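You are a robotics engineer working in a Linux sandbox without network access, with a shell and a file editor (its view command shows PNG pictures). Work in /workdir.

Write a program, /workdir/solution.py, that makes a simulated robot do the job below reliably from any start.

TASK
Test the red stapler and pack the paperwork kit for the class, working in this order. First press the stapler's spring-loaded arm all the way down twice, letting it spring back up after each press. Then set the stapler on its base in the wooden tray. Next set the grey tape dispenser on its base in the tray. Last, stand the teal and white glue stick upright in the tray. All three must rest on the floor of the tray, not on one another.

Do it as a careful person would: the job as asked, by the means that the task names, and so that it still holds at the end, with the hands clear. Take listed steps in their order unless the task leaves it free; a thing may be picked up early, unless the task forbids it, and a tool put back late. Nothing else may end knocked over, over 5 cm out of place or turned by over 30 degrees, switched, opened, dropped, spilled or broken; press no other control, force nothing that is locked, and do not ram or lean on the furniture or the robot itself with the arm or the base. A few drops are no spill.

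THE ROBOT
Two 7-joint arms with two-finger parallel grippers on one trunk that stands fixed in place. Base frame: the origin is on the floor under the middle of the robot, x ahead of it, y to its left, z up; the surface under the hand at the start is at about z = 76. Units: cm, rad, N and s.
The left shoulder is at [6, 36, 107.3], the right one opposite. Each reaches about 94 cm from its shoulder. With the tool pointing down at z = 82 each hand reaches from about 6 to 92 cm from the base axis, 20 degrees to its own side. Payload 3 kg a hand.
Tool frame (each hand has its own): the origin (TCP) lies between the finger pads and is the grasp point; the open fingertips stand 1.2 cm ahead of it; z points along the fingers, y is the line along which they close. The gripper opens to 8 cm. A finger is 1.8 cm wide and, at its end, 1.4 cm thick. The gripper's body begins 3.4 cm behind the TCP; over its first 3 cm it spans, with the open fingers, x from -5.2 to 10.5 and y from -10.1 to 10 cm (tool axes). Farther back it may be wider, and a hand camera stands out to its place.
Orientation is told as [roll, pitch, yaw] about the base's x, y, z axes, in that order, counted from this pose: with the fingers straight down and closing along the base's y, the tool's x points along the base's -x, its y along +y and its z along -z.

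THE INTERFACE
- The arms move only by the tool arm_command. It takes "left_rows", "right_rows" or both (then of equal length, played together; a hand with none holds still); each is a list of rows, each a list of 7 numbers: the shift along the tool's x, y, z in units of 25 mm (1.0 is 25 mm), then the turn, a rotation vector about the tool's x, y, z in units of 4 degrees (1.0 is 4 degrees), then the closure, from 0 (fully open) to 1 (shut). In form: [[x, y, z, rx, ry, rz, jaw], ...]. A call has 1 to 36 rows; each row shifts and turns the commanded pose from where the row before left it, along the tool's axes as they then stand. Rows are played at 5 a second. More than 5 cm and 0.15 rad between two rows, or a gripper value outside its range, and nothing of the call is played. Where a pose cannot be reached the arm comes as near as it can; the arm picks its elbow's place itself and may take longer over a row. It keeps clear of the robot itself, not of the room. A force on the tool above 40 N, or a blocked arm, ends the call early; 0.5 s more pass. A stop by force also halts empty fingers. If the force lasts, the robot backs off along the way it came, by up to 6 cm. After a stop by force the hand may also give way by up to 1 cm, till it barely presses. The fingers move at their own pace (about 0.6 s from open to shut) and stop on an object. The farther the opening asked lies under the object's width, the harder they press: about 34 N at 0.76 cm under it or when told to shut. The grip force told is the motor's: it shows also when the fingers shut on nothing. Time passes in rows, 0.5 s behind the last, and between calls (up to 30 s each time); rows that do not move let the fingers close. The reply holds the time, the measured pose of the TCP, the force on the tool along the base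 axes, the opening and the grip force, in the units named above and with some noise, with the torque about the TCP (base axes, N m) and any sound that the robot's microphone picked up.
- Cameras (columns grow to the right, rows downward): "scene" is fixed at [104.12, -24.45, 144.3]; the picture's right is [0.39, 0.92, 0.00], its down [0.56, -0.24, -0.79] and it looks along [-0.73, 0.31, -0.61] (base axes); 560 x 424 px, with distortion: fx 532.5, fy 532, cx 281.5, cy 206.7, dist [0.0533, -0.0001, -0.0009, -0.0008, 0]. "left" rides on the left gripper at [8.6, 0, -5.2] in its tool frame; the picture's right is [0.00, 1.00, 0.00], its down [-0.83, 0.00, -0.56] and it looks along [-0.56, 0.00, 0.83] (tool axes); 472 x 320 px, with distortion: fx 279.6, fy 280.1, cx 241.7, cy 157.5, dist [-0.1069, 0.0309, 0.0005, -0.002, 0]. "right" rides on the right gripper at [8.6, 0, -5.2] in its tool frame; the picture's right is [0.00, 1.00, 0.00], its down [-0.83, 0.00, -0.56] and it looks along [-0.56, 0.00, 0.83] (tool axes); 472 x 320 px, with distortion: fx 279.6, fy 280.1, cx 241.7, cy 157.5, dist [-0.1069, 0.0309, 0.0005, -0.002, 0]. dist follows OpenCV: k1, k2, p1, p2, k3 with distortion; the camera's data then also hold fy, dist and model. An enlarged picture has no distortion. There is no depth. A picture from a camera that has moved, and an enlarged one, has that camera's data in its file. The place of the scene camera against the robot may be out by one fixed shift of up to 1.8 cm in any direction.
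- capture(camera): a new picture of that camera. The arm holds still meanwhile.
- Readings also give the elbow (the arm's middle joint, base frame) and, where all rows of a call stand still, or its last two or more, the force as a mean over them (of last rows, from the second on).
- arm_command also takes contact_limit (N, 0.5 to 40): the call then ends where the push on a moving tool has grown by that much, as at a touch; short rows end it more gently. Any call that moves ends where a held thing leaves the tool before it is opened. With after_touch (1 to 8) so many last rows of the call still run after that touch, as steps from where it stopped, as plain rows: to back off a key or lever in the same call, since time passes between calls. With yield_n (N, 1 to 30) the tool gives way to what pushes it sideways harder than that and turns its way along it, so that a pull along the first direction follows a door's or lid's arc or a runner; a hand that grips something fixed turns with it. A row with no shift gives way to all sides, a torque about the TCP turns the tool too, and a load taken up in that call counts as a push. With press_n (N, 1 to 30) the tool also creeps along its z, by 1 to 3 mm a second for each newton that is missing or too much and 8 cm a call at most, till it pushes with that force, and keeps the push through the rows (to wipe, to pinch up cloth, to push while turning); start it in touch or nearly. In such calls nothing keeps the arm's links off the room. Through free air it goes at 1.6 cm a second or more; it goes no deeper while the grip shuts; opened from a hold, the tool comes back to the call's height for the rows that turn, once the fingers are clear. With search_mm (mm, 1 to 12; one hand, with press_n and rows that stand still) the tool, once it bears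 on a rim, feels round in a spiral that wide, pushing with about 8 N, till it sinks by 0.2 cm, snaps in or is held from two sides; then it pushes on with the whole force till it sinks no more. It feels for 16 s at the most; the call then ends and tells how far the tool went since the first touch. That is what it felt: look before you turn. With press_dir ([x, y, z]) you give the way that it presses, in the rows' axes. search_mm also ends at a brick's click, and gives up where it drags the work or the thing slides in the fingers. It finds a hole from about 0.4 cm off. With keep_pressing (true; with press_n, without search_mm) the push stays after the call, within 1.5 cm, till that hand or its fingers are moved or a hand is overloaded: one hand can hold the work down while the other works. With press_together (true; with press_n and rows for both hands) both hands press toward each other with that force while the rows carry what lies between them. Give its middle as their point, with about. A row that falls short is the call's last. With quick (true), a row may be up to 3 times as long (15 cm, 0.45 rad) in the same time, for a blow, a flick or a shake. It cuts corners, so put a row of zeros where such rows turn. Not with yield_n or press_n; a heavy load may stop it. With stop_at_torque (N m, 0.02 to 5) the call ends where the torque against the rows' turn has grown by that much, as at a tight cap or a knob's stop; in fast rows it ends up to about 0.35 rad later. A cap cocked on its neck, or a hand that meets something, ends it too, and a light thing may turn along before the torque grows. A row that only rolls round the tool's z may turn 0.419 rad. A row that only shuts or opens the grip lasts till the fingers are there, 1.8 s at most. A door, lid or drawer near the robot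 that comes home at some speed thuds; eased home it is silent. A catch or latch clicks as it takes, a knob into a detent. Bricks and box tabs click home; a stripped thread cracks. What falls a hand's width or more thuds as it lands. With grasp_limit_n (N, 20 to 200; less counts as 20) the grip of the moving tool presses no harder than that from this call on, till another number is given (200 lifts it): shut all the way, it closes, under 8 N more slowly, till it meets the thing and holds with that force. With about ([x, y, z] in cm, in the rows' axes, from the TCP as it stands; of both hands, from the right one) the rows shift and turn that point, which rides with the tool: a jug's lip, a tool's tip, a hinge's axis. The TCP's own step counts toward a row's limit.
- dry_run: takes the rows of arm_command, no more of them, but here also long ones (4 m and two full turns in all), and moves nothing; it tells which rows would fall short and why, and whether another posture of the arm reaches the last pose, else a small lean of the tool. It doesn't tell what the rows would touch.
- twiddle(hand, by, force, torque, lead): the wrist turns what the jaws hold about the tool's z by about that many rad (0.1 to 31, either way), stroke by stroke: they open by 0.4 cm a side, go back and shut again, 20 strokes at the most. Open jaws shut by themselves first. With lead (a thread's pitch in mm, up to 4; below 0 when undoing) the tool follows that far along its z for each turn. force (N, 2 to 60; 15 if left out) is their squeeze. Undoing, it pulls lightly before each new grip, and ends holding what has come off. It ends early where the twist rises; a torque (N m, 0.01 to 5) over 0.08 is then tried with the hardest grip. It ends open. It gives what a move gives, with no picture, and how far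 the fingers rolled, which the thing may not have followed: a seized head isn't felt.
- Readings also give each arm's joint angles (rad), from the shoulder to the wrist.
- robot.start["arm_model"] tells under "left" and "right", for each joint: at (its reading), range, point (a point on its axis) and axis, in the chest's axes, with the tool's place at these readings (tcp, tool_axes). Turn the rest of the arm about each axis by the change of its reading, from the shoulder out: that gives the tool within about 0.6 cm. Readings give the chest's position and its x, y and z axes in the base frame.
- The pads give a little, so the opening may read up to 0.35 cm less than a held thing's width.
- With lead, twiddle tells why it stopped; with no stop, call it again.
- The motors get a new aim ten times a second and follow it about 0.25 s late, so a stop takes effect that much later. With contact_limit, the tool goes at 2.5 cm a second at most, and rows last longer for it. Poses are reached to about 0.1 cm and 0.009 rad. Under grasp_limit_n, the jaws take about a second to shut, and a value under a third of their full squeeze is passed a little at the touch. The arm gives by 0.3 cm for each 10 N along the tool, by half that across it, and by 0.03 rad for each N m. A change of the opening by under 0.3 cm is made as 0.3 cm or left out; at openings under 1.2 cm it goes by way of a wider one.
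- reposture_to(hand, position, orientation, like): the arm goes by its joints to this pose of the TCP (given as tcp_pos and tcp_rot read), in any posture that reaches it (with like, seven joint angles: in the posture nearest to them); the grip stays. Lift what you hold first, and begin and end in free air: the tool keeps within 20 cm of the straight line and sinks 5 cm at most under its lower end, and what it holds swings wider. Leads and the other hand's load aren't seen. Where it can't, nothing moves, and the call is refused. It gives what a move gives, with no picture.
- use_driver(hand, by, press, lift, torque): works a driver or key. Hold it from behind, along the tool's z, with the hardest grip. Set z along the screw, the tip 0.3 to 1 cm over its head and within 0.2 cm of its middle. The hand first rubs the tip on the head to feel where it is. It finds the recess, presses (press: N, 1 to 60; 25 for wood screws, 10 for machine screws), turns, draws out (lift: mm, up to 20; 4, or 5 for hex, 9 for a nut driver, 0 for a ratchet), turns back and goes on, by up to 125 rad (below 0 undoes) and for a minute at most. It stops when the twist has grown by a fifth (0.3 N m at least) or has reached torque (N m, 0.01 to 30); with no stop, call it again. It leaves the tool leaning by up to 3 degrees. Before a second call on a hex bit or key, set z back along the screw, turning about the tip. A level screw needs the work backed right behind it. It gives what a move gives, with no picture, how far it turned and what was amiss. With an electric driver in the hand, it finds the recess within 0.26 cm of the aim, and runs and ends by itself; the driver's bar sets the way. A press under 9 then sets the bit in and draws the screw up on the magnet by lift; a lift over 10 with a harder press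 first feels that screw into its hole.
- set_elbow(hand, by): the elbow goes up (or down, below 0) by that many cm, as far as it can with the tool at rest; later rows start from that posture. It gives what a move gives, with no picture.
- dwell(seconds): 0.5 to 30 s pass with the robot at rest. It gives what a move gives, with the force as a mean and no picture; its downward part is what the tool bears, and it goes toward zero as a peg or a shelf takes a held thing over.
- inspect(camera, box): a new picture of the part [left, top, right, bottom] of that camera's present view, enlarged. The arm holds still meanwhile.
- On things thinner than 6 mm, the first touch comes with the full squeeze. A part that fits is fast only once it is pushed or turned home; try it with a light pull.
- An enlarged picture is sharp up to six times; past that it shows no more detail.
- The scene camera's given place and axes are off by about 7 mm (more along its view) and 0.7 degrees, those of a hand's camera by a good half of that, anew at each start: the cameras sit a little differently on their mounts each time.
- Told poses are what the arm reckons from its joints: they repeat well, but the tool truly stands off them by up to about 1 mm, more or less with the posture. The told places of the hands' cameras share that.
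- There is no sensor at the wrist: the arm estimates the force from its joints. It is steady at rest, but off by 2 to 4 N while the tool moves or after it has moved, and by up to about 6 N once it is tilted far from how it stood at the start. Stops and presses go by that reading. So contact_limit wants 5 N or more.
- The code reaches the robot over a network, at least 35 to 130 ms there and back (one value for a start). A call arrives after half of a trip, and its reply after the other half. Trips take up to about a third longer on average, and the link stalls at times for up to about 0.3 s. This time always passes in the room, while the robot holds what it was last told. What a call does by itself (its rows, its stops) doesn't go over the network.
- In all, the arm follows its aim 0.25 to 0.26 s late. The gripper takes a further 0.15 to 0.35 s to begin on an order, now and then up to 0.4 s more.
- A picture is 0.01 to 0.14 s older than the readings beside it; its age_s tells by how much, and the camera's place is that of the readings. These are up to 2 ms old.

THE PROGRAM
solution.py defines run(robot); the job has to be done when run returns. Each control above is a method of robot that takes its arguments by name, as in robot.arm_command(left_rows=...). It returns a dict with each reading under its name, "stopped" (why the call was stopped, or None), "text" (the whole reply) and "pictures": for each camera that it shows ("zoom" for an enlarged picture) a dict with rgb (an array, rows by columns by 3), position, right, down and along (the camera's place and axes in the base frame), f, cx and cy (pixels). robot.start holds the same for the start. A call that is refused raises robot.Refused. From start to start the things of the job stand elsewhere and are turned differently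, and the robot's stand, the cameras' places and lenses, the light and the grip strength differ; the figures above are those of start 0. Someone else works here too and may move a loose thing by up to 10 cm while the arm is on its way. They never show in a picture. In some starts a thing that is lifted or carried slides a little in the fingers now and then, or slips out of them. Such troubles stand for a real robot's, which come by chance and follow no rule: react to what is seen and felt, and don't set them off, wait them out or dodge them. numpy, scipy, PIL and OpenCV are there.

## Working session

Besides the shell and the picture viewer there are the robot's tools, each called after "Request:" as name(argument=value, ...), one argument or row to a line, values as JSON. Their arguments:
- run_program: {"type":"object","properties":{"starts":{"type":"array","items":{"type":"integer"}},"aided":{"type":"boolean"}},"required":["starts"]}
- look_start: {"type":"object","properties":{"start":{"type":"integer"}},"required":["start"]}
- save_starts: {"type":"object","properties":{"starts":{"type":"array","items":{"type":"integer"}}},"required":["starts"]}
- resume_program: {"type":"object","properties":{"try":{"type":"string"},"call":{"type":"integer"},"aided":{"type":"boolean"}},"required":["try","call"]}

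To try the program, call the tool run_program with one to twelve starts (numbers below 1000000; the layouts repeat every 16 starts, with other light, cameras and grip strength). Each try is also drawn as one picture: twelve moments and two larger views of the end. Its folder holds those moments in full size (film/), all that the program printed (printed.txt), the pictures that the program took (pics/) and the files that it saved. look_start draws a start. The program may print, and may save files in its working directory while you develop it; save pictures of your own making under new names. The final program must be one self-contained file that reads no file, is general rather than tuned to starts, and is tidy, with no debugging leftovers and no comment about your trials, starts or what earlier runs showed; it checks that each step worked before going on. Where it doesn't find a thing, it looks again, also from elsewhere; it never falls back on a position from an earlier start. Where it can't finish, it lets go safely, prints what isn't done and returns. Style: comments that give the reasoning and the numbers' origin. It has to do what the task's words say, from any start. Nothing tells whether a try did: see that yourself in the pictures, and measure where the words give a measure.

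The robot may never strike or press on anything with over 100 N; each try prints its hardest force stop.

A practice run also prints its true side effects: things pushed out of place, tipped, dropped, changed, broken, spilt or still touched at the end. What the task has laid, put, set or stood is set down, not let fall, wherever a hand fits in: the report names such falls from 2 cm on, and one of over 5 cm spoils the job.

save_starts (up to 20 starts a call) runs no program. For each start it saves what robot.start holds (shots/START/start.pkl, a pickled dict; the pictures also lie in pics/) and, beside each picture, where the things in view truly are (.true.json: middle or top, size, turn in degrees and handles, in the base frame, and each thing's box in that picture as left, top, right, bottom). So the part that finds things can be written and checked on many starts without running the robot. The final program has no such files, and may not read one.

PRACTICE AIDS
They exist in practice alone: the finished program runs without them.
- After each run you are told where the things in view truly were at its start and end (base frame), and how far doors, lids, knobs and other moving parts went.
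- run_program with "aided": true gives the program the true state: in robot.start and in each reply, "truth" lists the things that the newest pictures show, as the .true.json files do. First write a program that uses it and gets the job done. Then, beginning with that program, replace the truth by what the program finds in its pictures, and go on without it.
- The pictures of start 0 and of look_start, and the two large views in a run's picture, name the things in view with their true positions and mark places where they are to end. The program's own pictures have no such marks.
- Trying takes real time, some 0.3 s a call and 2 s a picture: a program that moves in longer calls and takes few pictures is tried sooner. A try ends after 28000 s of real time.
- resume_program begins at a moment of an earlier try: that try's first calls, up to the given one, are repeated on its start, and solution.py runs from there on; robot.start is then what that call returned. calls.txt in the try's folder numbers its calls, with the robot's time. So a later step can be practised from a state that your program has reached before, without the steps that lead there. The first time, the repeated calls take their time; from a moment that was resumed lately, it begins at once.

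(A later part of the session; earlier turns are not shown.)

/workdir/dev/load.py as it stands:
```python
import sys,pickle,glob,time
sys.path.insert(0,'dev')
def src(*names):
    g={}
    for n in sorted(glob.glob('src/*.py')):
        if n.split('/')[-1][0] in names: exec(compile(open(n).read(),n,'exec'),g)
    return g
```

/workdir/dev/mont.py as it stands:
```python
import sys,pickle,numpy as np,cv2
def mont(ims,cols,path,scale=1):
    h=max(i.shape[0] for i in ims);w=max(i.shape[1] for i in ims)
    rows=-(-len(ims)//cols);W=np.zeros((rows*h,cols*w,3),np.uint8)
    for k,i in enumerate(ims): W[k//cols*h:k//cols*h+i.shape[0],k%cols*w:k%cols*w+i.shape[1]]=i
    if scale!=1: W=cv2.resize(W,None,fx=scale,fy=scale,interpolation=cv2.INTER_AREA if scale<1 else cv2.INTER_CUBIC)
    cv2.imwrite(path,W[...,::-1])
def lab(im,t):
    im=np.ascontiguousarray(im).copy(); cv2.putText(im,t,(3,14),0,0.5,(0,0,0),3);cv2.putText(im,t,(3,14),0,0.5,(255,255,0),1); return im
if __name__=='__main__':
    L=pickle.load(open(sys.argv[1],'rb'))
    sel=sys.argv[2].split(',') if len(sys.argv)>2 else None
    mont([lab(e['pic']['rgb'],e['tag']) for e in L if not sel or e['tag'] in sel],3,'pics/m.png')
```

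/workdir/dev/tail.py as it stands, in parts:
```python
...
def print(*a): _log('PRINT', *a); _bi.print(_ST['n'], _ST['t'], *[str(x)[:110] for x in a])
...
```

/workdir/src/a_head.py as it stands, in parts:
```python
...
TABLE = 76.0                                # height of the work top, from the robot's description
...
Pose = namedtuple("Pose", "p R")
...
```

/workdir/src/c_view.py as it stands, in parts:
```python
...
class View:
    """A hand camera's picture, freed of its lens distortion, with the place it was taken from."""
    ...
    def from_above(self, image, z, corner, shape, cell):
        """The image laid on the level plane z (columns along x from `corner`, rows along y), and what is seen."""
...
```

Request:
run_program(
  starts=[212],
  aided=true,
)

```text
start 212: the program ran to its end; ended at 488 s after 466 calls; force stops 0; side effects: none; picture: runs/025_start212/film.png
truly, at the start (base frame, cm): stapler arm middle [59.4, 35.9, 80.1], turned to -0.0 degrees (shut 0.0, open 9.0); stapler middle [59.3, 35.8, 77.6], turned 23.0 degrees; tray top [51.3, 0.4, 76.6], turned -94.0 degrees; tape dispenser middle [51.9, -29.9, 79.6], turned 89.0 degrees; glue stick middle [66.4, 20.0, 80.8], turned -2.0 degrees; braided zip pull middle [77.4, -15.1, 76.4], turned 8.0 degrees; braided zip pull middle [77.4, -9.9, 76.4], turned -6.0 degrees; flip lid middle [86.8, -9.9, 80.9], turned to -0.0 degrees (shut 0.0, open 140.0); flip lid middle [88.2, -9.8, 80.9], turned to -0.0 degrees (shut 0.0, open 140.0); wooden project tray middle [51.3, 0.4, 77.4], turned -94.0 degrees; flip lid middle [89.5, -9.6, 80.9], turned to -0.0 degrees (shut 0.0, open 140.0); pale pink bead box middle [86.8, -10.0, 78.4], turned -85.0 degrees; flip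 lid middle [90.8, -9.7, 80.9], turned to -0.0 degrees (shut 0.0, open 140.0); silver bead box middle [88.2, -10.0, 78.4], turned -87.0 degrees; peach bead box middle [89.5, -9.8, 78.4], turned -85.0 degrees; receipt pad middle [79.0, -35.0, 76.4], turned -90.0 degrees
truly, at the end (base frame, cm): stapler arm middle [46.5, -1.8, 80.7], turned to -0.0 degrees (shut 0.0, open 9.0); stapler middle [46.5, -1.7, 78.2], turned -94.0 degrees; tray top [51.3, 0.4, 76.6], turned -94.0 degrees; tape dispenser middle [55.1, -2.4, 80.2], turned 85.0 degrees; glue stick middle [66.4, 20.0, 80.8], turned -2.0 degrees; wooden project tray middle [51.3, 0.4, 77.4], turned -94.0 degrees
truly, parts that move: stapler arm turns from 0 (shut) to 9 (open) degrees: -0 at the start, -0 to 9 on the way, -0 at the end; flip lid turns from 0 (shut) to 140 (open) degrees: -0 at the start, -0 to -0 on the way, -0 at the end; flip lid turns from 0 (shut) to 140 (open) degrees: -0 at the start, -0 to -0 on the way, -0 at the end; flip lid turns from 0 (shut) to 140 (open) degrees: -0 at the start, -0 to -0 on the way, -0 at the end; flip lid turns from 0 (shut) to 140 (open) degrees: -0 at the start, -0 to -0 on the way, -0 at the end; flip lid turns from 0 (shut) to 140 (open) degrees: -0 at the start, -0 to -0 on the way, -0 at the end; purple lighter key slides from 0 (shut) to 5 (open) mm: -0 at the start, -0 to -0 on the way, -0 at the end
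88 87.0 Setback: the tray is not where it was
188 191.0 Setback: the tray is not where it was
320 344.7 Setback: the glue stick is not where it was
466 488.1 Stopped, as the tray can't be found. Not done: set the glue stick in the tray.
```

```bash
cd /workdir && cp old/clean_v2.py solution.py && grep -E "locate|fit|PRINT" runs/025_start212/trace.txt | cut -c1-150 | head -120
```

```text
9 9.4   locate tray 0.47 (3.78) [51.25  0.43 76.  ] tilt 0 up [0. 0. 1.] err [-0.05  0.03  0.  ] 0
9 9.4   locate stapler 0.07 (3.00) [59.55 35.79 76.  ] tilt 0 up [0. 0. 1.] err [ 0.25 -0.01  0.  ] -5
20 20.8   locate stapler 0.41 (3.00) [59.29 35.74 76.  ] tilt 0 up [0. 0. 1.] err [-0.01 -0.06  0.  ] -1
30 27.9   locate stapler 0.15 (3.00) [59.32 35.79 76.  ] tilt 0 up [0. 0. 1.] err [ 0.02 -0.01  0.  ] -2
40 34.9   locate stapler 0.13 (3.00) [59.59 35.64 76.  ] tilt 0 up [0. 0. 1.] err [ 0.29 -0.16  0.  ] -3
50 44.3   locate stapler 0.73 (2.04) [59.08 35.81 76.  ] tilt 0 up [0. 0. 1.] err [-0.22  0.01  0.  ] 0
50 44.3   locate tape dispenser 0.79 (3.00) [ 51.75 -30.04  76.  ] tilt 0 up [0. 0. 1.] err [-0.15 -0.14  0.  ] 2
50 44.3   locate glue stick 0.71 (3.52) [66.17 19.87 76.  ] tilt 0 up [0. 0. 1.] err [-0.23 -0.13  0.05] 0
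53 48.8   fit confirm stapler 0.95 (0.96) shift 0.07 err [-0.15 -0.01  0.  ] -0
56 51.4   fit confirm stapler 0.90 (0.34) shift 0.46 err [-0.06  0.25  0.  ] 2
64 59.8   fit confirm stapler 0.95 (0.94) shift 0.08 err [-0.17  0.    0.  ] 0
67 62.4   fit confirm stapler 0.91 (0.34) shift 0.37 err [-0.08  0.22  0.  ] 1
76 74.6   fit confirm stapler 0.95 (1.00) shift 0.15 err [-0.15 -0.03  0.  ] 0
78 75.9   fit confirm stapler 0.80 (1.00) shift 0.22 err [-0.07 -0.07  0.  ] -1
80 78.9   fit confirm stapler 0.96 (0.62) shift 0.06 err [-0.03 -0.05  0.  ] -1
84 83.0   fit check_tray tray 0.00 (0.00) shift 0.00 err [-0.05  0.03  0.  ] 0
86 85.0   fit check_tray tray 0.97 (0.04) shift 0.64 err [ 0.01 -0.13  0.  ] -2
88 87.0   fit check_tray tray 0.05 (0.13) shift 0.11 err [0.   0.05 0.  ] 0
88 87.0 PRINT Setback: the tray is not where it was
105 108.0   locate stapler 0.39 (3.00) [59.43 35.85 76.  ] tilt 0 up [0. 0. 1.] err [-0.07 -0.05  0.  ] -1
115 117.6   locate tray 0.12 (3.00) [51.62  0.21 76.  ] tilt 0 up [0. 0. 1.] err [ 0.32 -0.19  0.  ] -1
125 127.1   locate tray 0.13 (3.00) [51.65  0.23 76.  ] tilt 0 up [0. 0. 1.] err [ 0.35 -0.17  0.  ] -1
135 136.8   locate tray 0.12 (3.00) [51.9   0.34 76.  ] tilt 0 up [0. 0. 1.] err [ 0.6  -0.06  0.  ] 0
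145 146.7   locate tray 0.14 (1.04) [51.15  0.43 76.  ] tilt 0 up [0. 0. 1.] err [-0.15  0.03  0.  ] -0
155 156.8   locate tray 0.05 (1.47) [50.57 -0.01 76.  ] tilt 0 up [0. 0. 1.] err [-0.73 -0.41  0.  ] -3
166 167.4   locate tray 0.91 (1.27) [51.42  0.59 76.  ] tilt 0 up [0. 0. 1.] err [0.12 0.19 0.  ] -1
170 173.6   fit confirm stapler 0.95 (1.00) shift 0.16 err [-0.13 -0.08  0.  ] -0
172 174.9   fit confirm stapler 0.83 (1.00) shift 0.17 err [-0.04 -0.07  0.  ] -1
174 178.1   fit confirm stapler 0.98 (0.62) shift 0.04 err [-0.02 -0.05  0.  ] -1
178 181.9   fit check_tray tray 0.00 (0.00) shift 0.00 err [0.12 0.19 0.  ] -1
180 183.8   fit check_tray tray 0.00 (0.00) shift 0.49 err [ 0.06 -0.04  0.  ] -2
182 185.7   fit check_tray tray 0.37 (0.16) shift 0.71 err [-0.18 -0.26  0.  ] -0
184 187.6   fit check_tray tray 0.28 (0.23) shift 0.40 err [ 0.19 -0.14  0.  ] -0
186 189.3   fit check_tray tray 0.27 (0.24) shift 1.14 err [ 0.12 -0.63  0.  ] 1
188 191.0   fit check_tray tray 0.02 (0.13) shift 0.69 err [0.55 0.16 0.  ] -2
188 191.0 PRINT Setback: the tray is not where it was
205 215.1   locate stapler 0.39 (3.00) [59.41 35.8  76.  ] tilt 0 up [0. 0. 1.] err [ 0.01 -0.    0.  ] -1
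215 224.4   locate tray 0.13 (3.00) [51.66  0.21 76.  ] tilt 0 up [0. 0. 1.] err [ 0.36 -0.19  0.  ] -1
225 233.8   locate tray 0.13 (3.00) [51.64  0.2  76.  ] tilt 0 up [0. 0. 1.] err [ 0.34 -0.2   0.  ] -1
235 243.1   locate tray 0.12 (3.00) [51.87  0.31 76.  ] tilt 0 up [0. 0. 1.] err [ 0.57 -0.09  0.  ] 0
245 252.9   locate tray 0.17 (1.04) [51.19  0.36 76.  ] tilt 0 up [0. 0. 1.] err [-0.11 -0.04  0.  ] -0
255 262.8   locate tray 0.06 (1.49) [50.55 -0.11 76.  ] tilt 0 up [0. 0. 1.] err [-0.75 -0.51  0.  ] -3
266 272.8   locate tray 0.89 (1.29) [51.4   0.59 76.  ] tilt 0 up [0. 0. 1.] err [0.1  0.19 0.  ] -1
270 278.8   fit confirm stapler 0.95 (1.00) shift 0.18 err [-0.09 -0.02  0.  ] -0
272 280.1   fit confirm stapler 0.69 (1.00) shift 0.26 err [ 0.02 -0.07  0.  ] -1
274 283.3   fit confirm stapler 0.97 (0.60) shift 0.14 err [-0.01  0.01  0.  ] -1
278 287.4   fit check_tray tray 0.00 (0.00) shift 0.00 err [0.1  0.19 0.  ] -1
280 289.3   fit check_tray tray 0.00 (0.00) shift 0.67 err [-0.01 -0.1   0.  ] -2
282 291.3   fit check_tray tray 0.39 (0.15) shift 0.70 err [-0.27 -0.2   0.  ] 0
284 293.2   fit check_tray tray 0.23 (0.24) shift 0.43 err [ 0.18 -0.16  0.  ] -0
286 294.9   fit check_tray tray 0.25 (0.27) shift 0.96 err [-0.23 -0.43  0.  ] -2
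288 296.8   fit check_tray tray 0.01 (0.13) shift 0.69 err [0.52 0.17 0.  ] -2
294 306.8   fit confirm stapler 0.05 (1.00) shift 1.07 err [ 0.21  0.02 -0.  ] 5
294 306.8   fit check_tray tray 0.06 (0.64) shift 0.93 err [-0.77  0.52  0.  ] -1
298 312.3   fit confirm tape dispenser 0.85 (1.00) shift 0.39 err [ 0.01 -0.05  0.  ] 0
300 313.6   fit confirm tape dispenser 0.89 (0.94) shift 0.06 err [ 0.02 -0.01  0.  ] 0
302 316.8   fit confirm tape dispenser 0.94 (0.38) shift 0.09 err [ 0.01 -0.06  0.  ] -0
306 321.4   fit check_tray tray 0.00 (0.00) shift 0.00 err [0.1  0.19 0.  ] -1
308 324.9   fit check_tray tray 0.00 (0.00) shift 0.00 err [0.1  0.19 0.  ] -1
310 328.0   fit check_tray tray 0.00 (0.00) shift 0.00 err [0.1  0.19 0.  ] -1
316 337.6   fit confirm tape dispenser 0.91 (1.00) shift 0.17 err [-0.02  0.02 -0.  ] -0
316 337.6   fit check_tray tray 0.86 (0.40) shift 0.24 err [ 0.07 -0.01  0.  ] -0
320 344.7   fit confirm glue stick 0.26 (1.00) shift 0.26 err [-0.04  0.04  0.05] 0
320 344.7 PRINT Setback: the glue stick is not where it was
330 354.8   locate glue stick 0.70 (3.00) [66.3 19.9 76. ] tilt 0 up [0. 0. 1.] err [-0.1  -0.1   0.05] 0
340 363.7   locate stapler 0.23 (3.00) [46.3  -1.64 76.6 ] tilt 0 up [0. 0. 1.] err [-0.2   0.06 -0.  ] 0
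351 376.3   locate stapler 0.93 (3.00) [46.41 -1.75 76.6 ] tilt 0 up [0. 0. 1.] err [-0.09 -0.05 -0.  ] -0
351 376.3   locate tape dispenser 0.01 (3.00) [55.02 -2.52 76.6 ] tilt 0 up [0. 0. 1.] err [-0.08 -0.12 -0.  ] 1
361 386.0   locate tape dispenser 0.69 (2.99) [55.03 -2.39 76.6 ] tilt 0 up [0. 0. 1.] err [-0.07  0.01 -0.  ] 1
361 386.0   locate tray 0.11 (1.96) [51.62  0.22 76.  ] tilt 0 up [0. 0. 1.] err [ 0.32 -0.18  0.  ] -1
372 399.0   locate tray 0.11 (1.96) [51.61  0.22 76.  ] tilt 0 up [0. 0. 1.] err [ 0.31 -0.18  0.  ] -1
382 408.3   locate tray 0.11 (1.96) [51.52  0.21 76.  ] tilt 0 up [0. 0. 1.] err [ 0.22 -0.19  0.  ] -2
392 418.7   locate tray 0.22 (0.73) [51.25  0.23 76.  ] tilt 0 up [0. 0. 1.] err [-0.05 -0.17  0.  ] 0
402 427.1   locate tray 0.10 (1.94) [51.71  0.17 76.  ] tilt 0 up [0. 0. 1.] err [ 0.41 -0.23  0.  ] -1
412 435.4   locate tray 0.06 (0.99) [50.59 -0.09 76.  ] tilt 0 up [0. 0. 1.] err [-0.71 -0.49  0.  ] -3
423 445.3   locate tray 0.83 (0.78) [51.51  0.59 76.  ] tilt 0 up [0. 0. 1.] err [0.21 0.19 0.  ] -1
434 457.6   locate tray 0.10 (1.94) [51.75  0.17 76.  ] tilt 0 up [0. 0. 1.] err [ 0.45 -0.23  0.  ] -1
444 465.8   locate tray 0.15 (0.43) [51.84 -0.25 76.  ] tilt 0 up [0. 0. 1.] err [ 0.54 -0.65  0.  ] 2
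455 476.4   locate tray 0.94 (0.23) [51.29  0.62 76.  ] tilt 0 up [0. 0. 1.] err [-0.01  0.22  0.  ] -0
466 488.1   locate tray 0.10 (1.93) [51.78  0.14 76.  ] tilt 0 up [0. 0. 1.] err [ 0.48 -0.26  0.  ] -1
466 488.1 PRINT Stopped, as the tray can't be found. Not done: set the glue stick in the tray.
```

```bash
cd /workdir && python3 dev/show.py 025_start212:2:wood 025_start212:3:wood 025_start212:5:wood 025_start212:6:wood 025_start212:8:wood 025_start212:9:wood
```

```text
(no output)
```

View /workdir/pics/m.png

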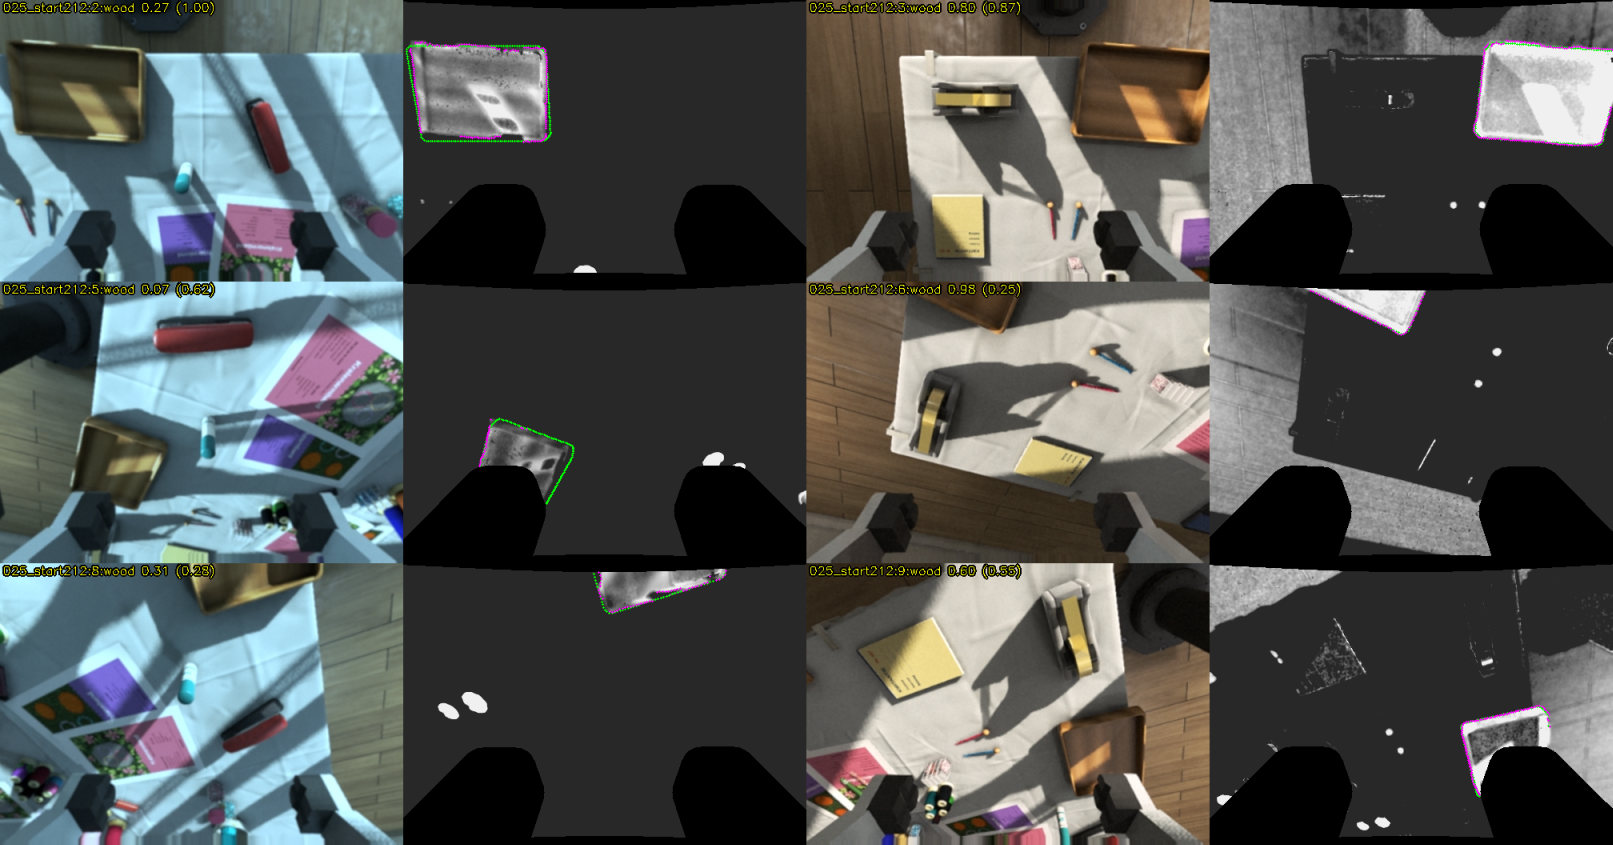

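```bash
cd /workdir && ls shots | wc -l && ls shots/0 shots/0/pics && cat src/c_view.py | sed -n 1,75p && cat > dev/t30.py <<'E'
from common import *
import glob,os,json,re
from PIL import Image
def pic_of(f):
    j=json.load(open(f[:-4]+'.json')); j['rgb']=np.array(Image.open(f).convert('RGB')); return j
def chroma_of(rgb):
    smooth = cv2.GaussianBlur(rgb, (0, 0), 0.8)
    level = np.log(smooth + 8) - np.log(1 - (np.minimum(smooth, 250) / 256) ** 5) / 5
    return level[..., :2] - level[..., 1:], smooth
def seek(samples,cast,radii=(0.2, 0.14, 0.1, 0.08)):
    for radius in radii:
        near = samples[np.linalg.norm(samples - cast, axis=1) < radius]
        if len(near) > 100: cast = np.median(near, axis=0)
    return cast
if __name__=='__main__':
    seen={}; 
    for d in sorted(glob.glob('runs/*_start*')):
        s=int(d.split('start')[1])
        if all(os.path.exists(d+'/pics/%s.png'%n) for n in ('002_left','003_right','005_left','006_right')): seen[s]=d
    rows=[]
    for s,d in seen.items():
        for h in ('left','right'):
            fs=sorted(glob.glob(d+'/pics/0*_%s.png'%h))[1:4]; T=[];old=[]
            for f in fs:
                v=View(pic_of(f),h,Pose(np.array([0,0,500.]),np.eye(3)),8.); c,sm=chroma_of(v.rgb)
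                l,ok=v.from_above(c.astype(np.float32),TABLE,np.array([45.,-40]),(70,160),.5); T.append(l[ok])
                u=(sm.max(2)<245)&(sm.min(2)>25)&(v.inside>0); old.append(seek(c[u][::9],np.zeros(2)))
            T=np.vstack(T); m=np.median(T,0); rows.append((np.linalg.norm(m),s,h,m,seek(T,m),np.array(old).ravel()))
    rows.sort(key=lambda r:-r[0]); print(len(rows))
    for r in rows[:16]: print('%.2f'%r[0],*r[1:])
    M=np.array([r[3] for r in rows]); print(M.mean(0),M.std(0),np.corrcoef(M.T)[0,1])
E
python3 dev/t30.py
```

```text
16
shots/0:
pics
start.pkl

shots/0/pics:
000_left.json
000_left.png
000_left.true.json
000_right.json
000_right.png
000_right.true.json
000_scene.json
000_scene.png
000_scene.true.json
# ---------------------------------------------------------------- pictures
# Colours are told in the plane (log R/G, log G/B), where shade and exposure drop out. For each: its hue
# and the half width of its hue range (degrees), and how far from grey it counts in full.
COLOURS = {"red": (3, 14, 0.75), "tape": (82, 16, 0.3), "wood": (50, 15, 0.42), "teal": (182, 16, 0.42)}


class View:
    """A hand camera's picture, freed of its lens distortion, with the place it was taken from."""

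    def __init__(self, picture, hand, tool, opening):
        self.hand, self.tool, self.opening = hand, tool, opening
        rgb = np.ascontiguousarray(picture["rgb"])
        lens = np.array([[picture["f"], 0, picture["cx"]],
                         [0, picture.get("fy", picture["f"]), picture["cy"]], [0, 0, 1]])
        margin = 16                         # straightening pushes the corners out by about this many pixels
        self.lens = lens + [[0, 0, margin], [0, 0, margin], [0, 0, 0]]
        self.size = (rgb.shape[1] + 2 * margin, rgb.shape[0] + 2 * margin)
        distortion = np.array(picture.get("dist", [0.0] * 5), float)
        u, v = cv2.initUndistortRectifyMap(lens, distortion, None, self.lens, self.size, cv2.CV_32FC1)
        self.rgb = cv2.remap(rgb, u, v, cv2.INTER_LINEAR, borderMode=cv2.BORDER_REPLICATE).astype(np.float32)
        self.inside = ((u >= 0) & (u <= rgb.shape[1] - 1) & (v >= 0) & (v <= rgb.shape[0] - 1)).astype(np.uint8)
        axes = np.array([picture[key] for key in ("right", "down", "along")], float).T
        self.told = Pose(np.array(picture["position"], float), Rotation.from_matrix(axes).as_matrix())
        self.maps = {}
        white = np.maximum(cv2.blur(self.rgb, (5, 5)).max(axis=(0, 1)), 215)    # it drifts with the exposure
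        self.glare = (self.rgb > 0.96 * white)[..., :2].all(2).astype(np.uint8)
        self.remount(np.zeros(6))

    def camera(self, mount):
        """Where the camera is if it sits off its told place by `mount`: a shift and a turn in its own axes."""
        return compose(self.told, Pose(mount[:3], turn(mount[3:])))

    def remount(self, mount):
        self.position, self.axes = self.camera(mount)
        self.valid = self.inside.copy()
        # With the mount still unknown, the fingers may show some 20 pixels off their place.
        for side in (-1, 1):
            self.hide(apply(self.tool, finger(self.opening, side)), 8 if mount.any() else 25)

    def hide(self, points, margin):
        corners = cv2.convexHull(np.clip(self.project(points), -5000, 5000).astype(np.float32)).astype(np.int32)
        cv2.fillPoly(self.valid, [corners], 0)
        cv2.polylines(self.valid, [corners], True, 0, 2 * margin)

    def without(self, solids):
        """The same view with what these solids cover left out."""
        view = copy.copy(self)
        view.valid = self.valid.copy()
        for points in solids:
            if ((points - self.position) @ self.axes[:, 2]).max() > 0:
                view.hide(points, 3)
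        return view

    def colour(self, name):
        """For each pixel, from 0 to 1, how much it has that colour."""
        if not self.maps:
            smooth = cv2.GaussianBlur(self.rgb, (0, 0), 0.8)
            # The 8 keeps the grain of black pixels from looking colourful. The second term undoes the
            # camera's soft clipping near white, which would turn the hue.
            level = np.log(smooth + 8) - np.log(1 - (np.minimum(smooth, 250) / 256) ** 5) / 5
            chroma = level[..., :2] - level[..., 1:]
            # The cloth is grey, so the densest cluster near neutral is the cast of light and camera.
            usable = (smooth.max(2) < 245) & (smooth.min(2) > 25) & (self.valid > 0)
            samples, cast = chroma[usable][::9], np.zeros(2)
            for radius in (0.2, 0.14, 0.1, 0.08):
                near = samples[np.linalg.norm(samples - cast, axis=1) < radius]
                if len(near) > 100:
                    cast = np.median(near, axis=0)
            a, b = np.moveaxis(chroma - cast, 2, 0)
            # Sunlight and glints wash colours out, so less is asked of pixels near white.
            washed = np.interp(smooth.min(2), (70, 190), (1.0, 0.45))
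            for key, (hue, spread, full) in COLOURS.items():
                c, s = math.cos(math.radians(hue)), math.sin(math.radians(hue))
                tint, off = np.maximum(a * c + b * s, 0), abs(b * c - a * s)
                gate = 0.5 + (tint * math.tan(math.radians(spread)) + 0.01 - off) / (0.14 * tint + 0.01)
120
0.31 212 left [-0.29 -0.11] [-0.29 -0.11] [-0.13  0.06 -0.09  0.13 -0.08  0.13]
0.20 122 left [0.13 0.15] [0.07 0.12] [0.06 0.12 0.07 0.12 0.06 0.12]
0.19 136 right [0.13 0.13] [0.11 0.12] [0.11 0.12 0.12 0.13 0.13 0.13]
0.17 131 left [0.15 0.09] [0.11 0.08] [0.06 0.06 0.08 0.07 0.08 0.07]
0.16 5 left [0.14 0.09] [0.08 0.07] [0.07 0.07 0.08 0.07 0.09 0.08]
0.15 211 left [0.09 0.12] [0.08 0.12] [0.09 0.12 0.09 0.12 0.09 0.12]
0.15 117 right [0.12 0.09] [0.08 0.08] [0.07 0.07 0.07 0.07 0.06 0.06]
0.15 2 right [0.06 0.14] [0.04 0.11] [0.04 0.1  0.05 0.11 0.05 0.12]
0.15 207 right [0.07 0.13] [0.05 0.12] [0.06 0.12 0.05 0.12 0.06 0.13]
0.14 116 right [0.1 0.1] [0.07 0.09] [0.08 0.09 0.09 0.1  0.09 0.1 ]
0.14 121 left [0.11 0.08] [0.09 0.07] [0.1  0.07 0.1  0.06 0.1  0.07]
0.13 131 right [0.08 0.1 ] [0.04 0.08] [0.05 0.08 0.04 0.08 0.04 0.07]
0.13 121 right [0.09 0.09] [0.06 0.07] [0.05 0.06 0.06 0.07 0.05 0.06]
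0.13 123 left [0.08 0.1 ] [0.04 0.08] [0.07 0.09 0.04 0.08 0.05 0.08]
0.12 21 right [0.05 0.11] [0.05 0.11] [0.05 0.11 0.05 0.12 0.05 0.1 ]
0.12 5 right [0.09 0.08] [0.04 0.05] [0.04 0.06 0.06 0.07 0.04 0.05]
[0.03 0.05] [0.05 0.04] 0.7664529478114323
```

Request:
save_starts(
  starts=[1000,1001,1002,1003,1004,1005,1006,1007,1008,1009,1010,1011,1012,1013,1014,1015,1016,1017,1018,1019],
)

```text
shots/1000: start.pkl, pics/000_scene.true.json, pics/000_right.true.json, pics/000_left.true.json
shots/1001: start.pkl, pics/000_scene.true.json, pics/000_right.true.json, pics/000_left.true.json
shots/1002: start.pkl, pics/000_scene.true.json, pics/000_right.true.json, pics/000_left.true.json
shots/1003: start.pkl, pics/000_scene.true.json, pics/000_right.true.json, pics/000_left.true.json
shots/1004: start.pkl, pics/000_scene.true.json, pics/000_right.true.json, pics/000_left.true.json
shots/1005: start.pkl, pics/000_scene.true.json, pics/000_right.true.json, pics/000_left.true.json
shots/1006: start.pkl, pics/000_scene.true.json, pics/000_right.true.json, pics/000_left.true.json
shots/1007: start.pkl, pics/000_scene.true.json, pics/000_right.true.json, pics/000_left.true.json
shots/1008: start.pkl, pics/000_scene.true.json, pics/000_right.true.json, pics/000_left.true.json
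shots/1009: start.pkl, pics/000_scene.true.json, pics/000_right.true.json, pics/000_left.true.json
shots/1010: start.pkl, pics/000_scene.true.json, pics/000_right.true.json, pics/000_left.true.json
shots/1011: start.pkl, pics/000_scene.true.json, pics/000_right.true.json, pics/000_left.true.json
shots/1012: start.pkl, pics/000_scene.true.json, pics/000_right.true.json, pics/000_left.true.json
shots/1013: start.pkl, pics/000_scene.true.json, pics/000_right.true.json, pics/000_left.true.json
shots/1014: start.pkl, pics/000_scene.true.json, pics/000_right.true.json, pics/000_left.true.json
shots/1015: start.pkl, pics/000_scene.true.json, pics/000_right.true.json, pics/000_left.true.json
shots/1016: start.pkl, pics/000_scene.true.json, pics/000_right.true.json, pics/000_left.true.json
shots/1017: start.pkl, pics/000_scene.true.json, pics/000_right.true.json, pics/000_left.true.json
shots/1018: start.pkl, pics/000_scene.true.json, pics/000_right.true.json, pics/000_left.true.json
shots/1019: start.pkl, pics/000_scene.true.json, pics/000_right.true.json, pics/000_left.true.json
```

Request:
save_starts(
  starts=[1020,1021,1022,1023,1024,1025,1026,1027,1028,1029,1030,1031,1032,1033,1034,1035,1036,1037,1038,1039],
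)

```text
shots/1020: start.pkl, pics/000_scene.true.json, pics/000_right.true.json, pics/000_left.true.json
shots/1021: start.pkl, pics/000_scene.true.json, pics/000_right.true.json, pics/000_left.true.json
shots/1022: start.pkl, pics/000_scene.true.json, pics/000_right.true.json, pics/000_left.true.json
shots/1023: start.pkl, pics/000_scene.true.json, pics/000_right.true.json, pics/000_left.true.json
shots/1024: start.pkl, pics/000_scene.true.json, pics/000_right.true.json, pics/000_left.true.json
shots/1025: start.pkl, pics/000_scene.true.json, pics/000_right.true.json, pics/000_left.true.json
shots/1026: start.pkl, pics/000_scene.true.json, pics/000_right.true.json, pics/000_left.true.json
shots/1027: start.pkl, pics/000_scene.true.json, pics/000_right.true.json, pics/000_left.true.json
shots/1028: start.pkl, pics/000_scene.true.json, pics/000_right.true.json, pics/000_left.true.json
shots/1029: start.pkl, pics/000_scene.true.json, pics/000_right.true.json, pics/000_left.true.json
shots/1030: start.pkl, pics/000_scene.true.json, pics/000_right.true.json, pics/000_left.true.json
shots/1031: start.pkl, pics/000_scene.true.json, pics/000_right.true.json, pics/000_left.true.json
shots/1032: start.pkl, pics/000_scene.true.json, pics/000_right.true.json, pics/000_left.true.json
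shots/1033: start.pkl, pics/000_scene.true.json, pics/000_right.true.json, pics/000_left.true.json
shots/1034: start.pkl, pics/000_scene.true.json, pics/000_right.true.json, pics/000_left.true.json
shots/1035: start.pkl, pics/000_scene.true.json, pics/000_right.true.json, pics/000_left.true.json
shots/1036: start.pkl, pics/000_scene.true.json, pics/000_right.true.json, pics/000_left.true.json
shots/1037: start.pkl, pics/000_scene.true.json, pics/000_right.true.json, pics/000_left.true.json
shots/1038: start.pkl, pics/000_scene.true.json, pics/000_right.true.json, pics/000_left.true.json
shots/1039: start.pkl, pics/000_scene.true.json, pics/000_right.true.json, pics/000_left.true.json
```

Request:
save_starts(
  starts=[1040,1041,1042,1043,1044,1045,1046,1047,1048,1049,1050,1051,1052,1053,1054,1055,1056,1057,1058,1059],
)

```text
shots/1040: start.pkl, pics/000_scene.true.json, pics/000_right.true.json, pics/000_left.true.json
shots/1041: start.pkl, pics/000_scene.true.json, pics/000_right.true.json, pics/000_left.true.json
shots/1042: start.pkl, pics/000_scene.true.json, pics/000_right.true.json, pics/000_left.true.json
shots/1043: start.pkl, pics/000_scene.true.json, pics/000_right.true.json, pics/000_left.true.json
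shots/1044: start.pkl, pics/000_scene.true.json, pics/000_right.true.json, pics/000_left.true.json
shots/1045: start.pkl, pics/000_scene.true.json, pics/000_right.true.json, pics/000_left.true.json
shots/1046: start.pkl, pics/000_scene.true.json, pics/000_right.true.json, pics/000_left.true.json
shots/1047: start.pkl, pics/000_scene.true.json, pics/000_right.true.json, pics/000_left.true.json
shots/1048: start.pkl, pics/000_scene.true.json, pics/000_right.true.json, pics/000_left.true.json
shots/1049: start.pkl, pics/000_scene.true.json, pics/000_right.true.json, pics/000_left.true.json
shots/1050: start.pkl, pics/000_scene.true.json, pics/000_right.true.json, pics/000_left.true.json
shots/1051: start.pkl, pics/000_scene.true.json, pics/000_right.true.json, pics/000_left.true.json
shots/1052: start.pkl, pics/000_scene.true.json, pics/000_right.true.json, pics/000_left.true.json
shots/1053: start.pkl, pics/000_scene.true.json, pics/000_right.true.json, pics/000_left.true.json
shots/1054: start.pkl, pics/000_scene.true.json, pics/000_right.true.json, pics/000_left.true.json
shots/1055: start.pkl, pics/000_scene.true.json, pics/000_right.true.json, pics/000_left.true.json
shots/1056: start.pkl, pics/000_scene.true.json, pics/000_right.true.json, pics/000_left.true.json
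shots/1057: start.pkl, pics/000_scene.true.json, pics/000_right.true.json, pics/000_left.true.json
shots/1058: start.pkl, pics/000_scene.true.json, pics/000_right.true.json, pics/000_left.true.json
shots/1059: start.pkl, pics/000_scene.true.json, pics/000_right.true.json, pics/000_left.true.json
```

Request:
save_starts(
  starts=[1060,1061,1062,1063,1064,1065,1066,1067,1068,1069,1070,1071,1072,1073,1074,1075,1076,1077,1078,1079],
)

```text
shots/1060: start.pkl, pics/000_scene.true.json, pics/000_right.true.json, pics/000_left.true.json
shots/1061: start.pkl, pics/000_scene.true.json, pics/000_right.true.json, pics/000_left.true.json
shots/1062: start.pkl, pics/000_scene.true.json, pics/000_right.true.json, pics/000_left.true.json
shots/1063: start.pkl, pics/000_scene.true.json, pics/000_right.true.json, pics/000_left.true.json
shots/1064: start.pkl, pics/000_scene.true.json, pics/000_right.true.json, pics/000_left.true.json
shots/1065: start.pkl, pics/000_scene.true.json, pics/000_right.true.json, pics/000_left.true.json
shots/1066: start.pkl, pics/000_scene.true.json, pics/000_right.true.json, pics/000_left.true.json
shots/1067: start.pkl, pics/000_scene.true.json, pics/000_right.true.json, pics/000_left.true.json
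shots/1068: start.pkl, pics/000_scene.true.json, pics/000_right.true.json, pics/000_left.true.json
shots/1069: start.pkl, pics/000_scene.true.json, pics/000_right.true.json, pics/000_left.true.json
shots/1070: start.pkl, pics/000_scene.true.json, pics/000_right.true.json, pics/000_left.true.json
shots/1071: start.pkl, pics/000_scene.true.json, pics/000_right.true.json, pics/000_left.true.json
shots/1072: start.pkl, pics/000_scene.true.json, pics/000_right.true.json, pics/000_left.true.json
shots/1073: start.pkl, pics/000_scene.true.json, pics/000_right.true.json, pics/000_left.true.json
shots/1074: start.pkl, pics/000_scene.true.json, pics/000_right.true.json, pics/000_left.true.json
shots/1075: start.pkl, pics/000_scene.true.json, pics/000_right.true.json, pics/000_left.true.json
shots/1076: start.pkl, pics/000_scene.true.json, pics/000_right.true.json, pics/000_left.true.json
shots/1077: start.pkl, pics/000_scene.true.json, pics/000_right.true.json, pics/000_left.true.json
shots/1078: start.pkl, pics/000_scene.true.json, pics/000_right.true.json, pics/000_left.true.json
shots/1079: start.pkl, pics/000_scene.true.json, pics/000_right.true.json, pics/000_left.true.json
```

Request:
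save_starts(
  starts=[1080,1081,1082,1083,1084,1085,1086,1087,1088,1089,1090,1091,1092,1093,1094,1095,1096,1097,1098,1099],
)

```text
shots/1080: start.pkl, pics/000_scene.true.json, pics/000_right.true.json, pics/000_left.true.json
shots/1081: start.pkl, pics/000_scene.true.json, pics/000_right.true.json, pics/000_left.true.json
shots/1082: start.pkl, pics/000_scene.true.json, pics/000_right.true.json, pics/000_left.true.json
shots/1083: start.pkl, pics/000_scene.true.json, pics/000_right.true.json, pics/000_left.true.json
shots/1084: start.pkl, pics/000_scene.true.json, pics/000_right.true.json, pics/000_left.true.json
shots/1085: start.pkl, pics/000_scene.true.json, pics/000_right.true.json, pics/000_left.true.json
shots/1086: start.pkl, pics/000_scene.true.json, pics/000_right.true.json, pics/000_left.true.json
shots/1087: start.pkl, pics/000_scene.true.json, pics/000_right.true.json, pics/000_left.true.json
shots/1088: start.pkl, pics/000_scene.true.json, pics/000_right.true.json, pics/000_left.true.json
shots/1089: start.pkl, pics/000_scene.true.json, pics/000_right.true.json, pics/000_left.true.json
shots/1090: start.pkl, pics/000_scene.true.json, pics/000_right.true.json, pics/000_left.true.json
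shots/1091: start.pkl, pics/000_scene.true.json, pics/000_right.true.json, pics/000_left.true.json
shots/1092: start.pkl, pics/000_scene.true.json, pics/000_right.true.json, pics/000_left.true.json
shots/1093: start.pkl, pics/000_scene.true.json, pics/000_right.true.json, pics/000_left.true.json
shots/1094: start.pkl, pics/000_scene.true.json, pics/000_right.true.json, pics/000_left.true.json
shots/1095: start.pkl, pics/000_scene.true.json, pics/000_right.true.json, pics/000_left.true.json
shots/1096: start.pkl, pics/000_scene.true.json, pics/000_right.true.json, pics/000_left.true.json
shots/1097: start.pkl, pics/000_scene.true.json, pics/000_right.true.json, pics/000_left.true.json
shots/1098: start.pkl, pics/000_scene.true.json, pics/000_right.true.json, pics/000_left.true.json
shots/1099: start.pkl, pics/000_scene.true.json, pics/000_right.true.json, pics/000_left.true.json
```

Request:
save_starts(
  starts=[1100,1101,1102,1103,1104,1105,1106,1107,1108,1109,1110,1111,1112,1113,1114,1115,1116,1117,1118,1119],
)

```text
shots/1100: start.pkl, pics/000_scene.true.json, pics/000_right.true.json, pics/000_left.true.json
shots/1101: start.pkl, pics/000_scene.true.json, pics/000_right.true.json, pics/000_left.true.json
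shots/1102: start.pkl, pics/000_scene.true.json, pics/000_right.true.json, pics/000_left.true.json
shots/1103: start.pkl, pics/000_scene.true.json, pics/000_right.true.json, pics/000_left.true.json
shots/1104: start.pkl, pics/000_scene.true.json, pics/000_right.true.json, pics/000_left.true.json
shots/1105: start.pkl, pics/000_scene.true.json, pics/000_right.true.json, pics/000_left.true.json
shots/1106: start.pkl, pics/000_scene.true.json, pics/000_right.true.json, pics/000_left.true.json
shots/1107: start.pkl, pics/000_scene.true.json, pics/000_right.true.json, pics/000_left.true.json
shots/1108: start.pkl, pics/000_scene.true.json, pics/000_right.true.json, pics/000_left.true.json
shots/1109: start.pkl, pics/000_scene.true.json, pics/000_right.true.json, pics/000_left.true.json
shots/1110: start.pkl, pics/000_scene.true.json, pics/000_right.true.json, pics/000_left.true.json
shots/1111: start.pkl, pics/000_scene.true.json, pics/000_right.true.json, pics/000_left.true.json
shots/1112: start.pkl, pics/000_scene.true.json, pics/000_right.true.json, pics/000_left.true.json
shots/1113: start.pkl, pics/000_scene.true.json, pics/000_right.true.json, pics/000_left.true.json
shots/1114: start.pkl, pics/000_scene.true.json, pics/000_right.true.json, pics/000_left.true.json
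shots/1115: start.pkl, pics/000_scene.true.json, pics/000_right.true.json, pics/000_left.true.json
shots/1116: start.pkl, pics/000_scene.true.json, pics/000_right.true.json, pics/000_left.true.json
shots/1117: start.pkl, pics/000_scene.true.json, pics/000_right.true.json, pics/000_left.true.json
shots/1118: start.pkl, pics/000_scene.true.json, pics/000_right.true.json, pics/000_left.true.json
shots/1119: start.pkl, pics/000_scene.true.json, pics/000_right.true.json, pics/000_left.true.json
```

Request:
save_starts(
  starts=[1120,1121,1122,1123,1124,1125,1126,1127,1128,1129,1130,1131,1132,1133,1134,1135,1136,1137,1138,1139],
)

```text
shots/1120: start.pkl, pics/000_scene.true.json, pics/000_right.true.json, pics/000_left.true.json
shots/1121: start.pkl, pics/000_scene.true.json, pics/000_right.true.json, pics/000_left.true.json
shots/1122: start.pkl, pics/000_scene.true.json, pics/000_right.true.json, pics/000_left.true.json
shots/1123: start.pkl, pics/000_scene.true.json, pics/000_right.true.json, pics/000_left.true.json
shots/1124: start.pkl, pics/000_scene.true.json, pics/000_right.true.json, pics/000_left.true.json
shots/1125: start.pkl, pics/000_scene.true.json, pics/000_right.true.json, pics/000_left.true.json
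shots/1126: start.pkl, pics/000_scene.true.json, pics/000_right.true.json, pics/000_left.true.json
shots/1127: start.pkl, pics/000_scene.true.json, pics/000_right.true.json, pics/000_left.true.json
shots/1128: start.pkl, pics/000_scene.true.json, pics/000_right.true.json, pics/000_left.true.json
shots/1129: start.pkl, pics/000_scene.true.json, pics/000_right.true.json, pics/000_left.true.json
shots/1130: start.pkl, pics/000_scene.true.json, pics/000_right.true.json, pics/000_left.true.json
shots/1131: start.pkl, pics/000_scene.true.json, pics/000_right.true.json, pics/000_left.true.json
shots/1132: start.pkl, pics/000_scene.true.json, pics/000_right.true.json, pics/000_left.true.json
shots/1133: start.pkl, pics/000_scene.true.json, pics/000_right.true.json, pics/000_left.true.json
shots/1134: start.pkl, pics/000_scene.true.json, pics/000_right.true.json, pics/000_left.true.json
shots/1135: start.pkl, pics/000_scene.true.json, pics/000_right.true.json, pics/000_left.true.json
shots/1136: start.pkl, pics/000_scene.true.json, pics/000_right.true.json, pics/000_left.true.json
shots/1137: start.pkl, pics/000_scene.true.json, pics/000_right.true.json, pics/000_left.true.json
shots/1138: start.pkl, pics/000_scene.true.json, pics/000_right.true.json, pics/000_left.true.json
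shots/1139: start.pkl, pics/000_scene.true.json, pics/000_right.true.json, pics/000_left.true.json
```

Request:
save_starts(
  starts=[1140,1141,1142,1143,1144,1145,1146,1147,1148,1149,1150,1151,1152,1153,1154,1155,1156,1157,1158,1159],
)

```text
shots/1140: start.pkl, pics/000_scene.true.json, pics/000_right.true.json, pics/000_left.true.json
shots/1141: start.pkl, pics/000_scene.true.json, pics/000_right.true.json, pics/000_left.true.json
shots/1142: start.pkl, pics/000_scene.true.json, pics/000_right.true.json, pics/000_left.true.json
shots/1143: start.pkl, pics/000_scene.true.json, pics/000_right.true.json, pics/000_left.true.json
shots/1144: start.pkl, pics/000_scene.true.json, pics/000_right.true.json, pics/000_left.true.json
shots/1145: start.pkl, pics/000_scene.true.json, pics/000_right.true.json, pics/000_left.true.json
shots/1146: start.pkl, pics/000_scene.true.json, pics/000_right.true.json, pics/000_left.true.json
shots/1147: start.pkl, pics/000_scene.true.json, pics/000_right.true.json, pics/000_left.true.json
shots/1148: start.pkl, pics/000_scene.true.json, pics/000_right.true.json, pics/000_left.true.json
shots/1149: start.pkl, pics/000_scene.true.json, pics/000_right.true.json, pics/000_left.true.json
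shots/1150: start.pkl, pics/000_scene.true.json, pics/000_right.true.json, pics/000_left.true.json
shots/1151: start.pkl, pics/000_scene.true.json, pics/000_right.true.json, pics/000_left.true.json
shots/1152: start.pkl, pics/000_scene.true.json, pics/000_right.true.json, pics/000_left.true.json
shots/1153: start.pkl, pics/000_scene.true.json, pics/000_right.true.json, pics/000_left.true.json
shots/1154: start.pkl, pics/000_scene.true.json, pics/000_right.true.json, pics/000_left.true.json
shots/1155: start.pkl, pics/000_scene.true.json, pics/000_right.true.json, pics/000_left.true.json
shots/1156: start.pkl, pics/000_scene.true.json, pics/000_right.true.json, pics/000_left.true.json
shots/1157: start.pkl, pics/000_scene.true.json, pics/000_right.true.json, pics/000_left.true.json
shots/1158: start.pkl, pics/000_scene.true.json, pics/000_right.true.json, pics/000_left.true.json
shots/1159: start.pkl, pics/000_scene.true.json, pics/000_right.true.json, pics/000_left.true.json
```

```bash
cd /workdir && cat > dev/t31.py <<'E'
from t30 import *
rows=[]
for d in sorted(glob.glob('shots/*')):
    s=int(d.split('/')[1])
    for h in ('left','right','scene'):
        f=d+'/pics/000_%s.png'%h; p=pic_of(f); v=View(p,h,Pose(np.array([0,0,500.]),np.eye(3)),8.); c,sm=chroma_of(v.rgb)
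        l,ok=v.from_above(np.dstack([c,sm.mean(2)]).astype(np.float32),TABLE,np.array([45.,-40]),(70,160),.5); T=l[ok]
        if len(T)<200: continue
        m=seek(T[:,:2],np.median(T[:,:2],0)); g=p['rgb'].astype(np.float32).mean(2)
        noise=np.median(abs(g-cv2.medianBlur(g,3))+0*g); n2=np.median(abs(cv2.Laplacian(g,cv2.CV_32F)))
        g1=cv2.GaussianBlur(g,(0,0),.7); g2=cv2.GaussianBlur(g,(0,0),2.5)
        gr=lambda x: np.hypot(cv2.Sobel(x,cv2.CV_32F,1,0),cv2.Sobel(x,cv2.CV_32F,0,1))
        sharp=np.percentile(gr(g1),99.5)/np.percentile(gr(g2),99.5)
        rows.append((s,h,m[0],m[1],np.median(T[:,2]),n2,sharp,(g>245).mean(),np.percentile(g,99)))
pickle.dump(rows,open('dev/t31.pkl','wb'))
A=np.array([r[2:] for r in rows]); print(len(A)); print(np.percentile(A,[0,1,5,50,95,99,100],axis=0))
dev=np.hypot(A[:,0]-.02,A[:,1]-.04)
for name,key in (('cast',-dev),('dark',A[:,2]),('bright',-A[:,2]),('noise',-A[:,3]),('blur',A[:,4])):
    print(name)
    for k in np.argsort(key)[:(22 if name=='cast' else 7)]: print('  ',rows[k][:2],A[k])
E
python3 dev/t31.py
```

```text
528
[[ -0.11  -0.1   45.05   1.67   1.44   0.   115.67]
 [ -0.08  -0.07  49.23   1.67   1.67   0.   142.63]
 [ -0.04  -0.04  57.71   2.     1.84   0.   172.9 ]
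 [  0.02   0.04  93.76   3.33   2.16   0.01 242.83]
 [  0.09   0.11 143.67   5.67   2.43   0.08 255.  ]
 [  0.12   0.13 162.06   6.     2.52   0.21 255.  ]
 [  0.12   0.15 214.62   6.33   2.58   0.26 255.  ]]
cast
   (1032, 'left') [ -0.1   -0.1   85.63   5.67   2.24   0.01 246.67]
   (1159, 'right') [ -0.09  -0.08 111.71   5.33   2.49   0.   222.  ]
   (10, 'right') [ -0.11  -0.04 114.97   3.67   2.18   0.   227.33]
   (1012, 'left') [ -0.07  -0.09 166.36   3.     1.85   0.03 250.67]
   (1072, 'scene') [ -0.08  -0.07 101.48   3.     2.23   0.01 220.33]
   (1098, 'left') [ -0.09  -0.06  88.68   3.33   2.18   0.   182.67]
   (1089, 'right') [ -0.09  -0.06  82.42   2.33   2.26   0.02 248.67]
   (1038, 'scene') [ -0.07  -0.07 150.53   5.     2.34   0.01 245.  ]
   (1129, 'scene') [  0.12   0.14  86.76   4.33   2.31   0.02 248.33]
   (1063, 'scene') [  0.12   0.13  53.38   2.33   2.24   0.03 248.67]
   (1019, 'right') [ -0.08  -0.05 110.83   2.     2.1    0.   233.33]
   (1049, 'scene') [ -0.07  -0.06 104.05   5.33   2.44   0.04 254.  ]
   (1073, 'scene') [  0.09   0.14  66.08   3.33   2.22   0.   225.33]
   (12, 'scene') [  0.12   0.11 109.8    4.     2.31   0.   221.67]
   (1049, 'right') [ -0.05  -0.06  82.16   3.33   2.22   0.   214.33]
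   (1125, 'right') [  0.1    0.13  93.01   1.67   1.97   0.   190.33]
   (1119, 'scene') [  0.12   0.1   98.48   3.67   2.21   0.   237.  ]
   (1035, 'left') [ -0.01  -0.08 100.33   5.     2.16   0.02 252.  ]
   (1038, 'left') [ -0.05  -0.05 142.09   4.     1.97   0.03 254.67]
   (1000, 'left') [  0.09   0.14  74.94   2.67   1.84   0.   214.67]
   (1025, 'left') [ -0.05  -0.05 104.18   4.33   2.32   0.02 251.  ]
   (1062, 'right') [ -0.06  -0.04 137.86   2.67   1.83   0.   224.33]
dark
   (1081, 'left') [  0.07   0.05  45.05   3.     1.78   0.01 245.33]
   (1120, 'left') [ -0.01   0.02  46.67   3.33   2.09   0.   232.33]
   (1122, 'left') [  0.11   0.08  46.96   4.33   1.74   0.   210.67]
   (0, 'left') [ -0.02   0.03  47.13   5.67   1.92   0.   228.  ]
   (1132, 'left') [  0.02   0.06  48.6    1.67   1.66   0.   222.33]
   (1050, 'scene') [  0.1    0.09  49.02   2.33   2.24   0.   231.33]
   (1083, 'right') [  0.02   0.02  49.78   1.67   1.69   0.   226.  ]
bright
   (1093, 'right') [  0.03   0.05 214.62   2.     2.08   0.04 252.33]
   (1147, 'left') [  0.     0.07 174.96   2.33   2.26   0.05 255.  ]
   (1015, 'left') [ -0.02  -0.03 168.77   3.33   2.27   0.09 255.  ]
   (1012, 'left') [ -0.07  -0.09 166.36   3.     1.85   0.03 250.67]
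   (1140, 'left') [  0.06   0.07 164.81   3.33   2.28   0.02 254.33]
   (2, 'left') [  0.02   0.05 162.22   3.67   2.08   0.04 255.  ]
   (1145, 'right') [  0.03   0.08 161.64   5.67   2.14   0.03 254.33]
noise
   (1068, 'right') [  0.     0.05  69.44   6.33   2.36   0.01 244.  ]
   (1111, 'left') [  0.06   0.13  93.81   6.33   2.48   0.   224.67]
   (1037, 'scene') [  0.02   0.02 119.99   6.33   2.33   0.   240.33]
   (1021, 'right') [ -0.02  -0.03 117.78   6.33   2.27   0.   231.67]
   (1157, 'scene') [  0.04   0.1   79.84   6.33   2.4    0.05 255.  ]
   (1142, 'right') [  0.02   0.08 100.7    6.     2.42   0.02 251.67]
   (1078, 'left') [  0.07   0.02 128.46   6.     2.21   0.   242.33]
blur
   (1131, 'left') [  0.05   0.07  51.83   2.     1.44   0.   241.67]
   (1101, 'right') [  0.04   0.05  57.6    3.33   1.56   0.   218.67]
   (1097, 'left') [  0.01   0.03  61.36   2.33   1.6    0.   237.67]
   (1050, 'right') [  0.03   0.08  64.94   2.67   1.65   0.03 249.33]
   (1081, 'right') [  0.     0.03  58.65   2.     1.65   0.   226.  ]
   (1132, 'left') [  0.02   0.06  48.6    1.67   1.66   0.   222.33]
   (1083, 'right') [  0.02   0.02  49.78   1.67   1.69   0.   226.  ]
```

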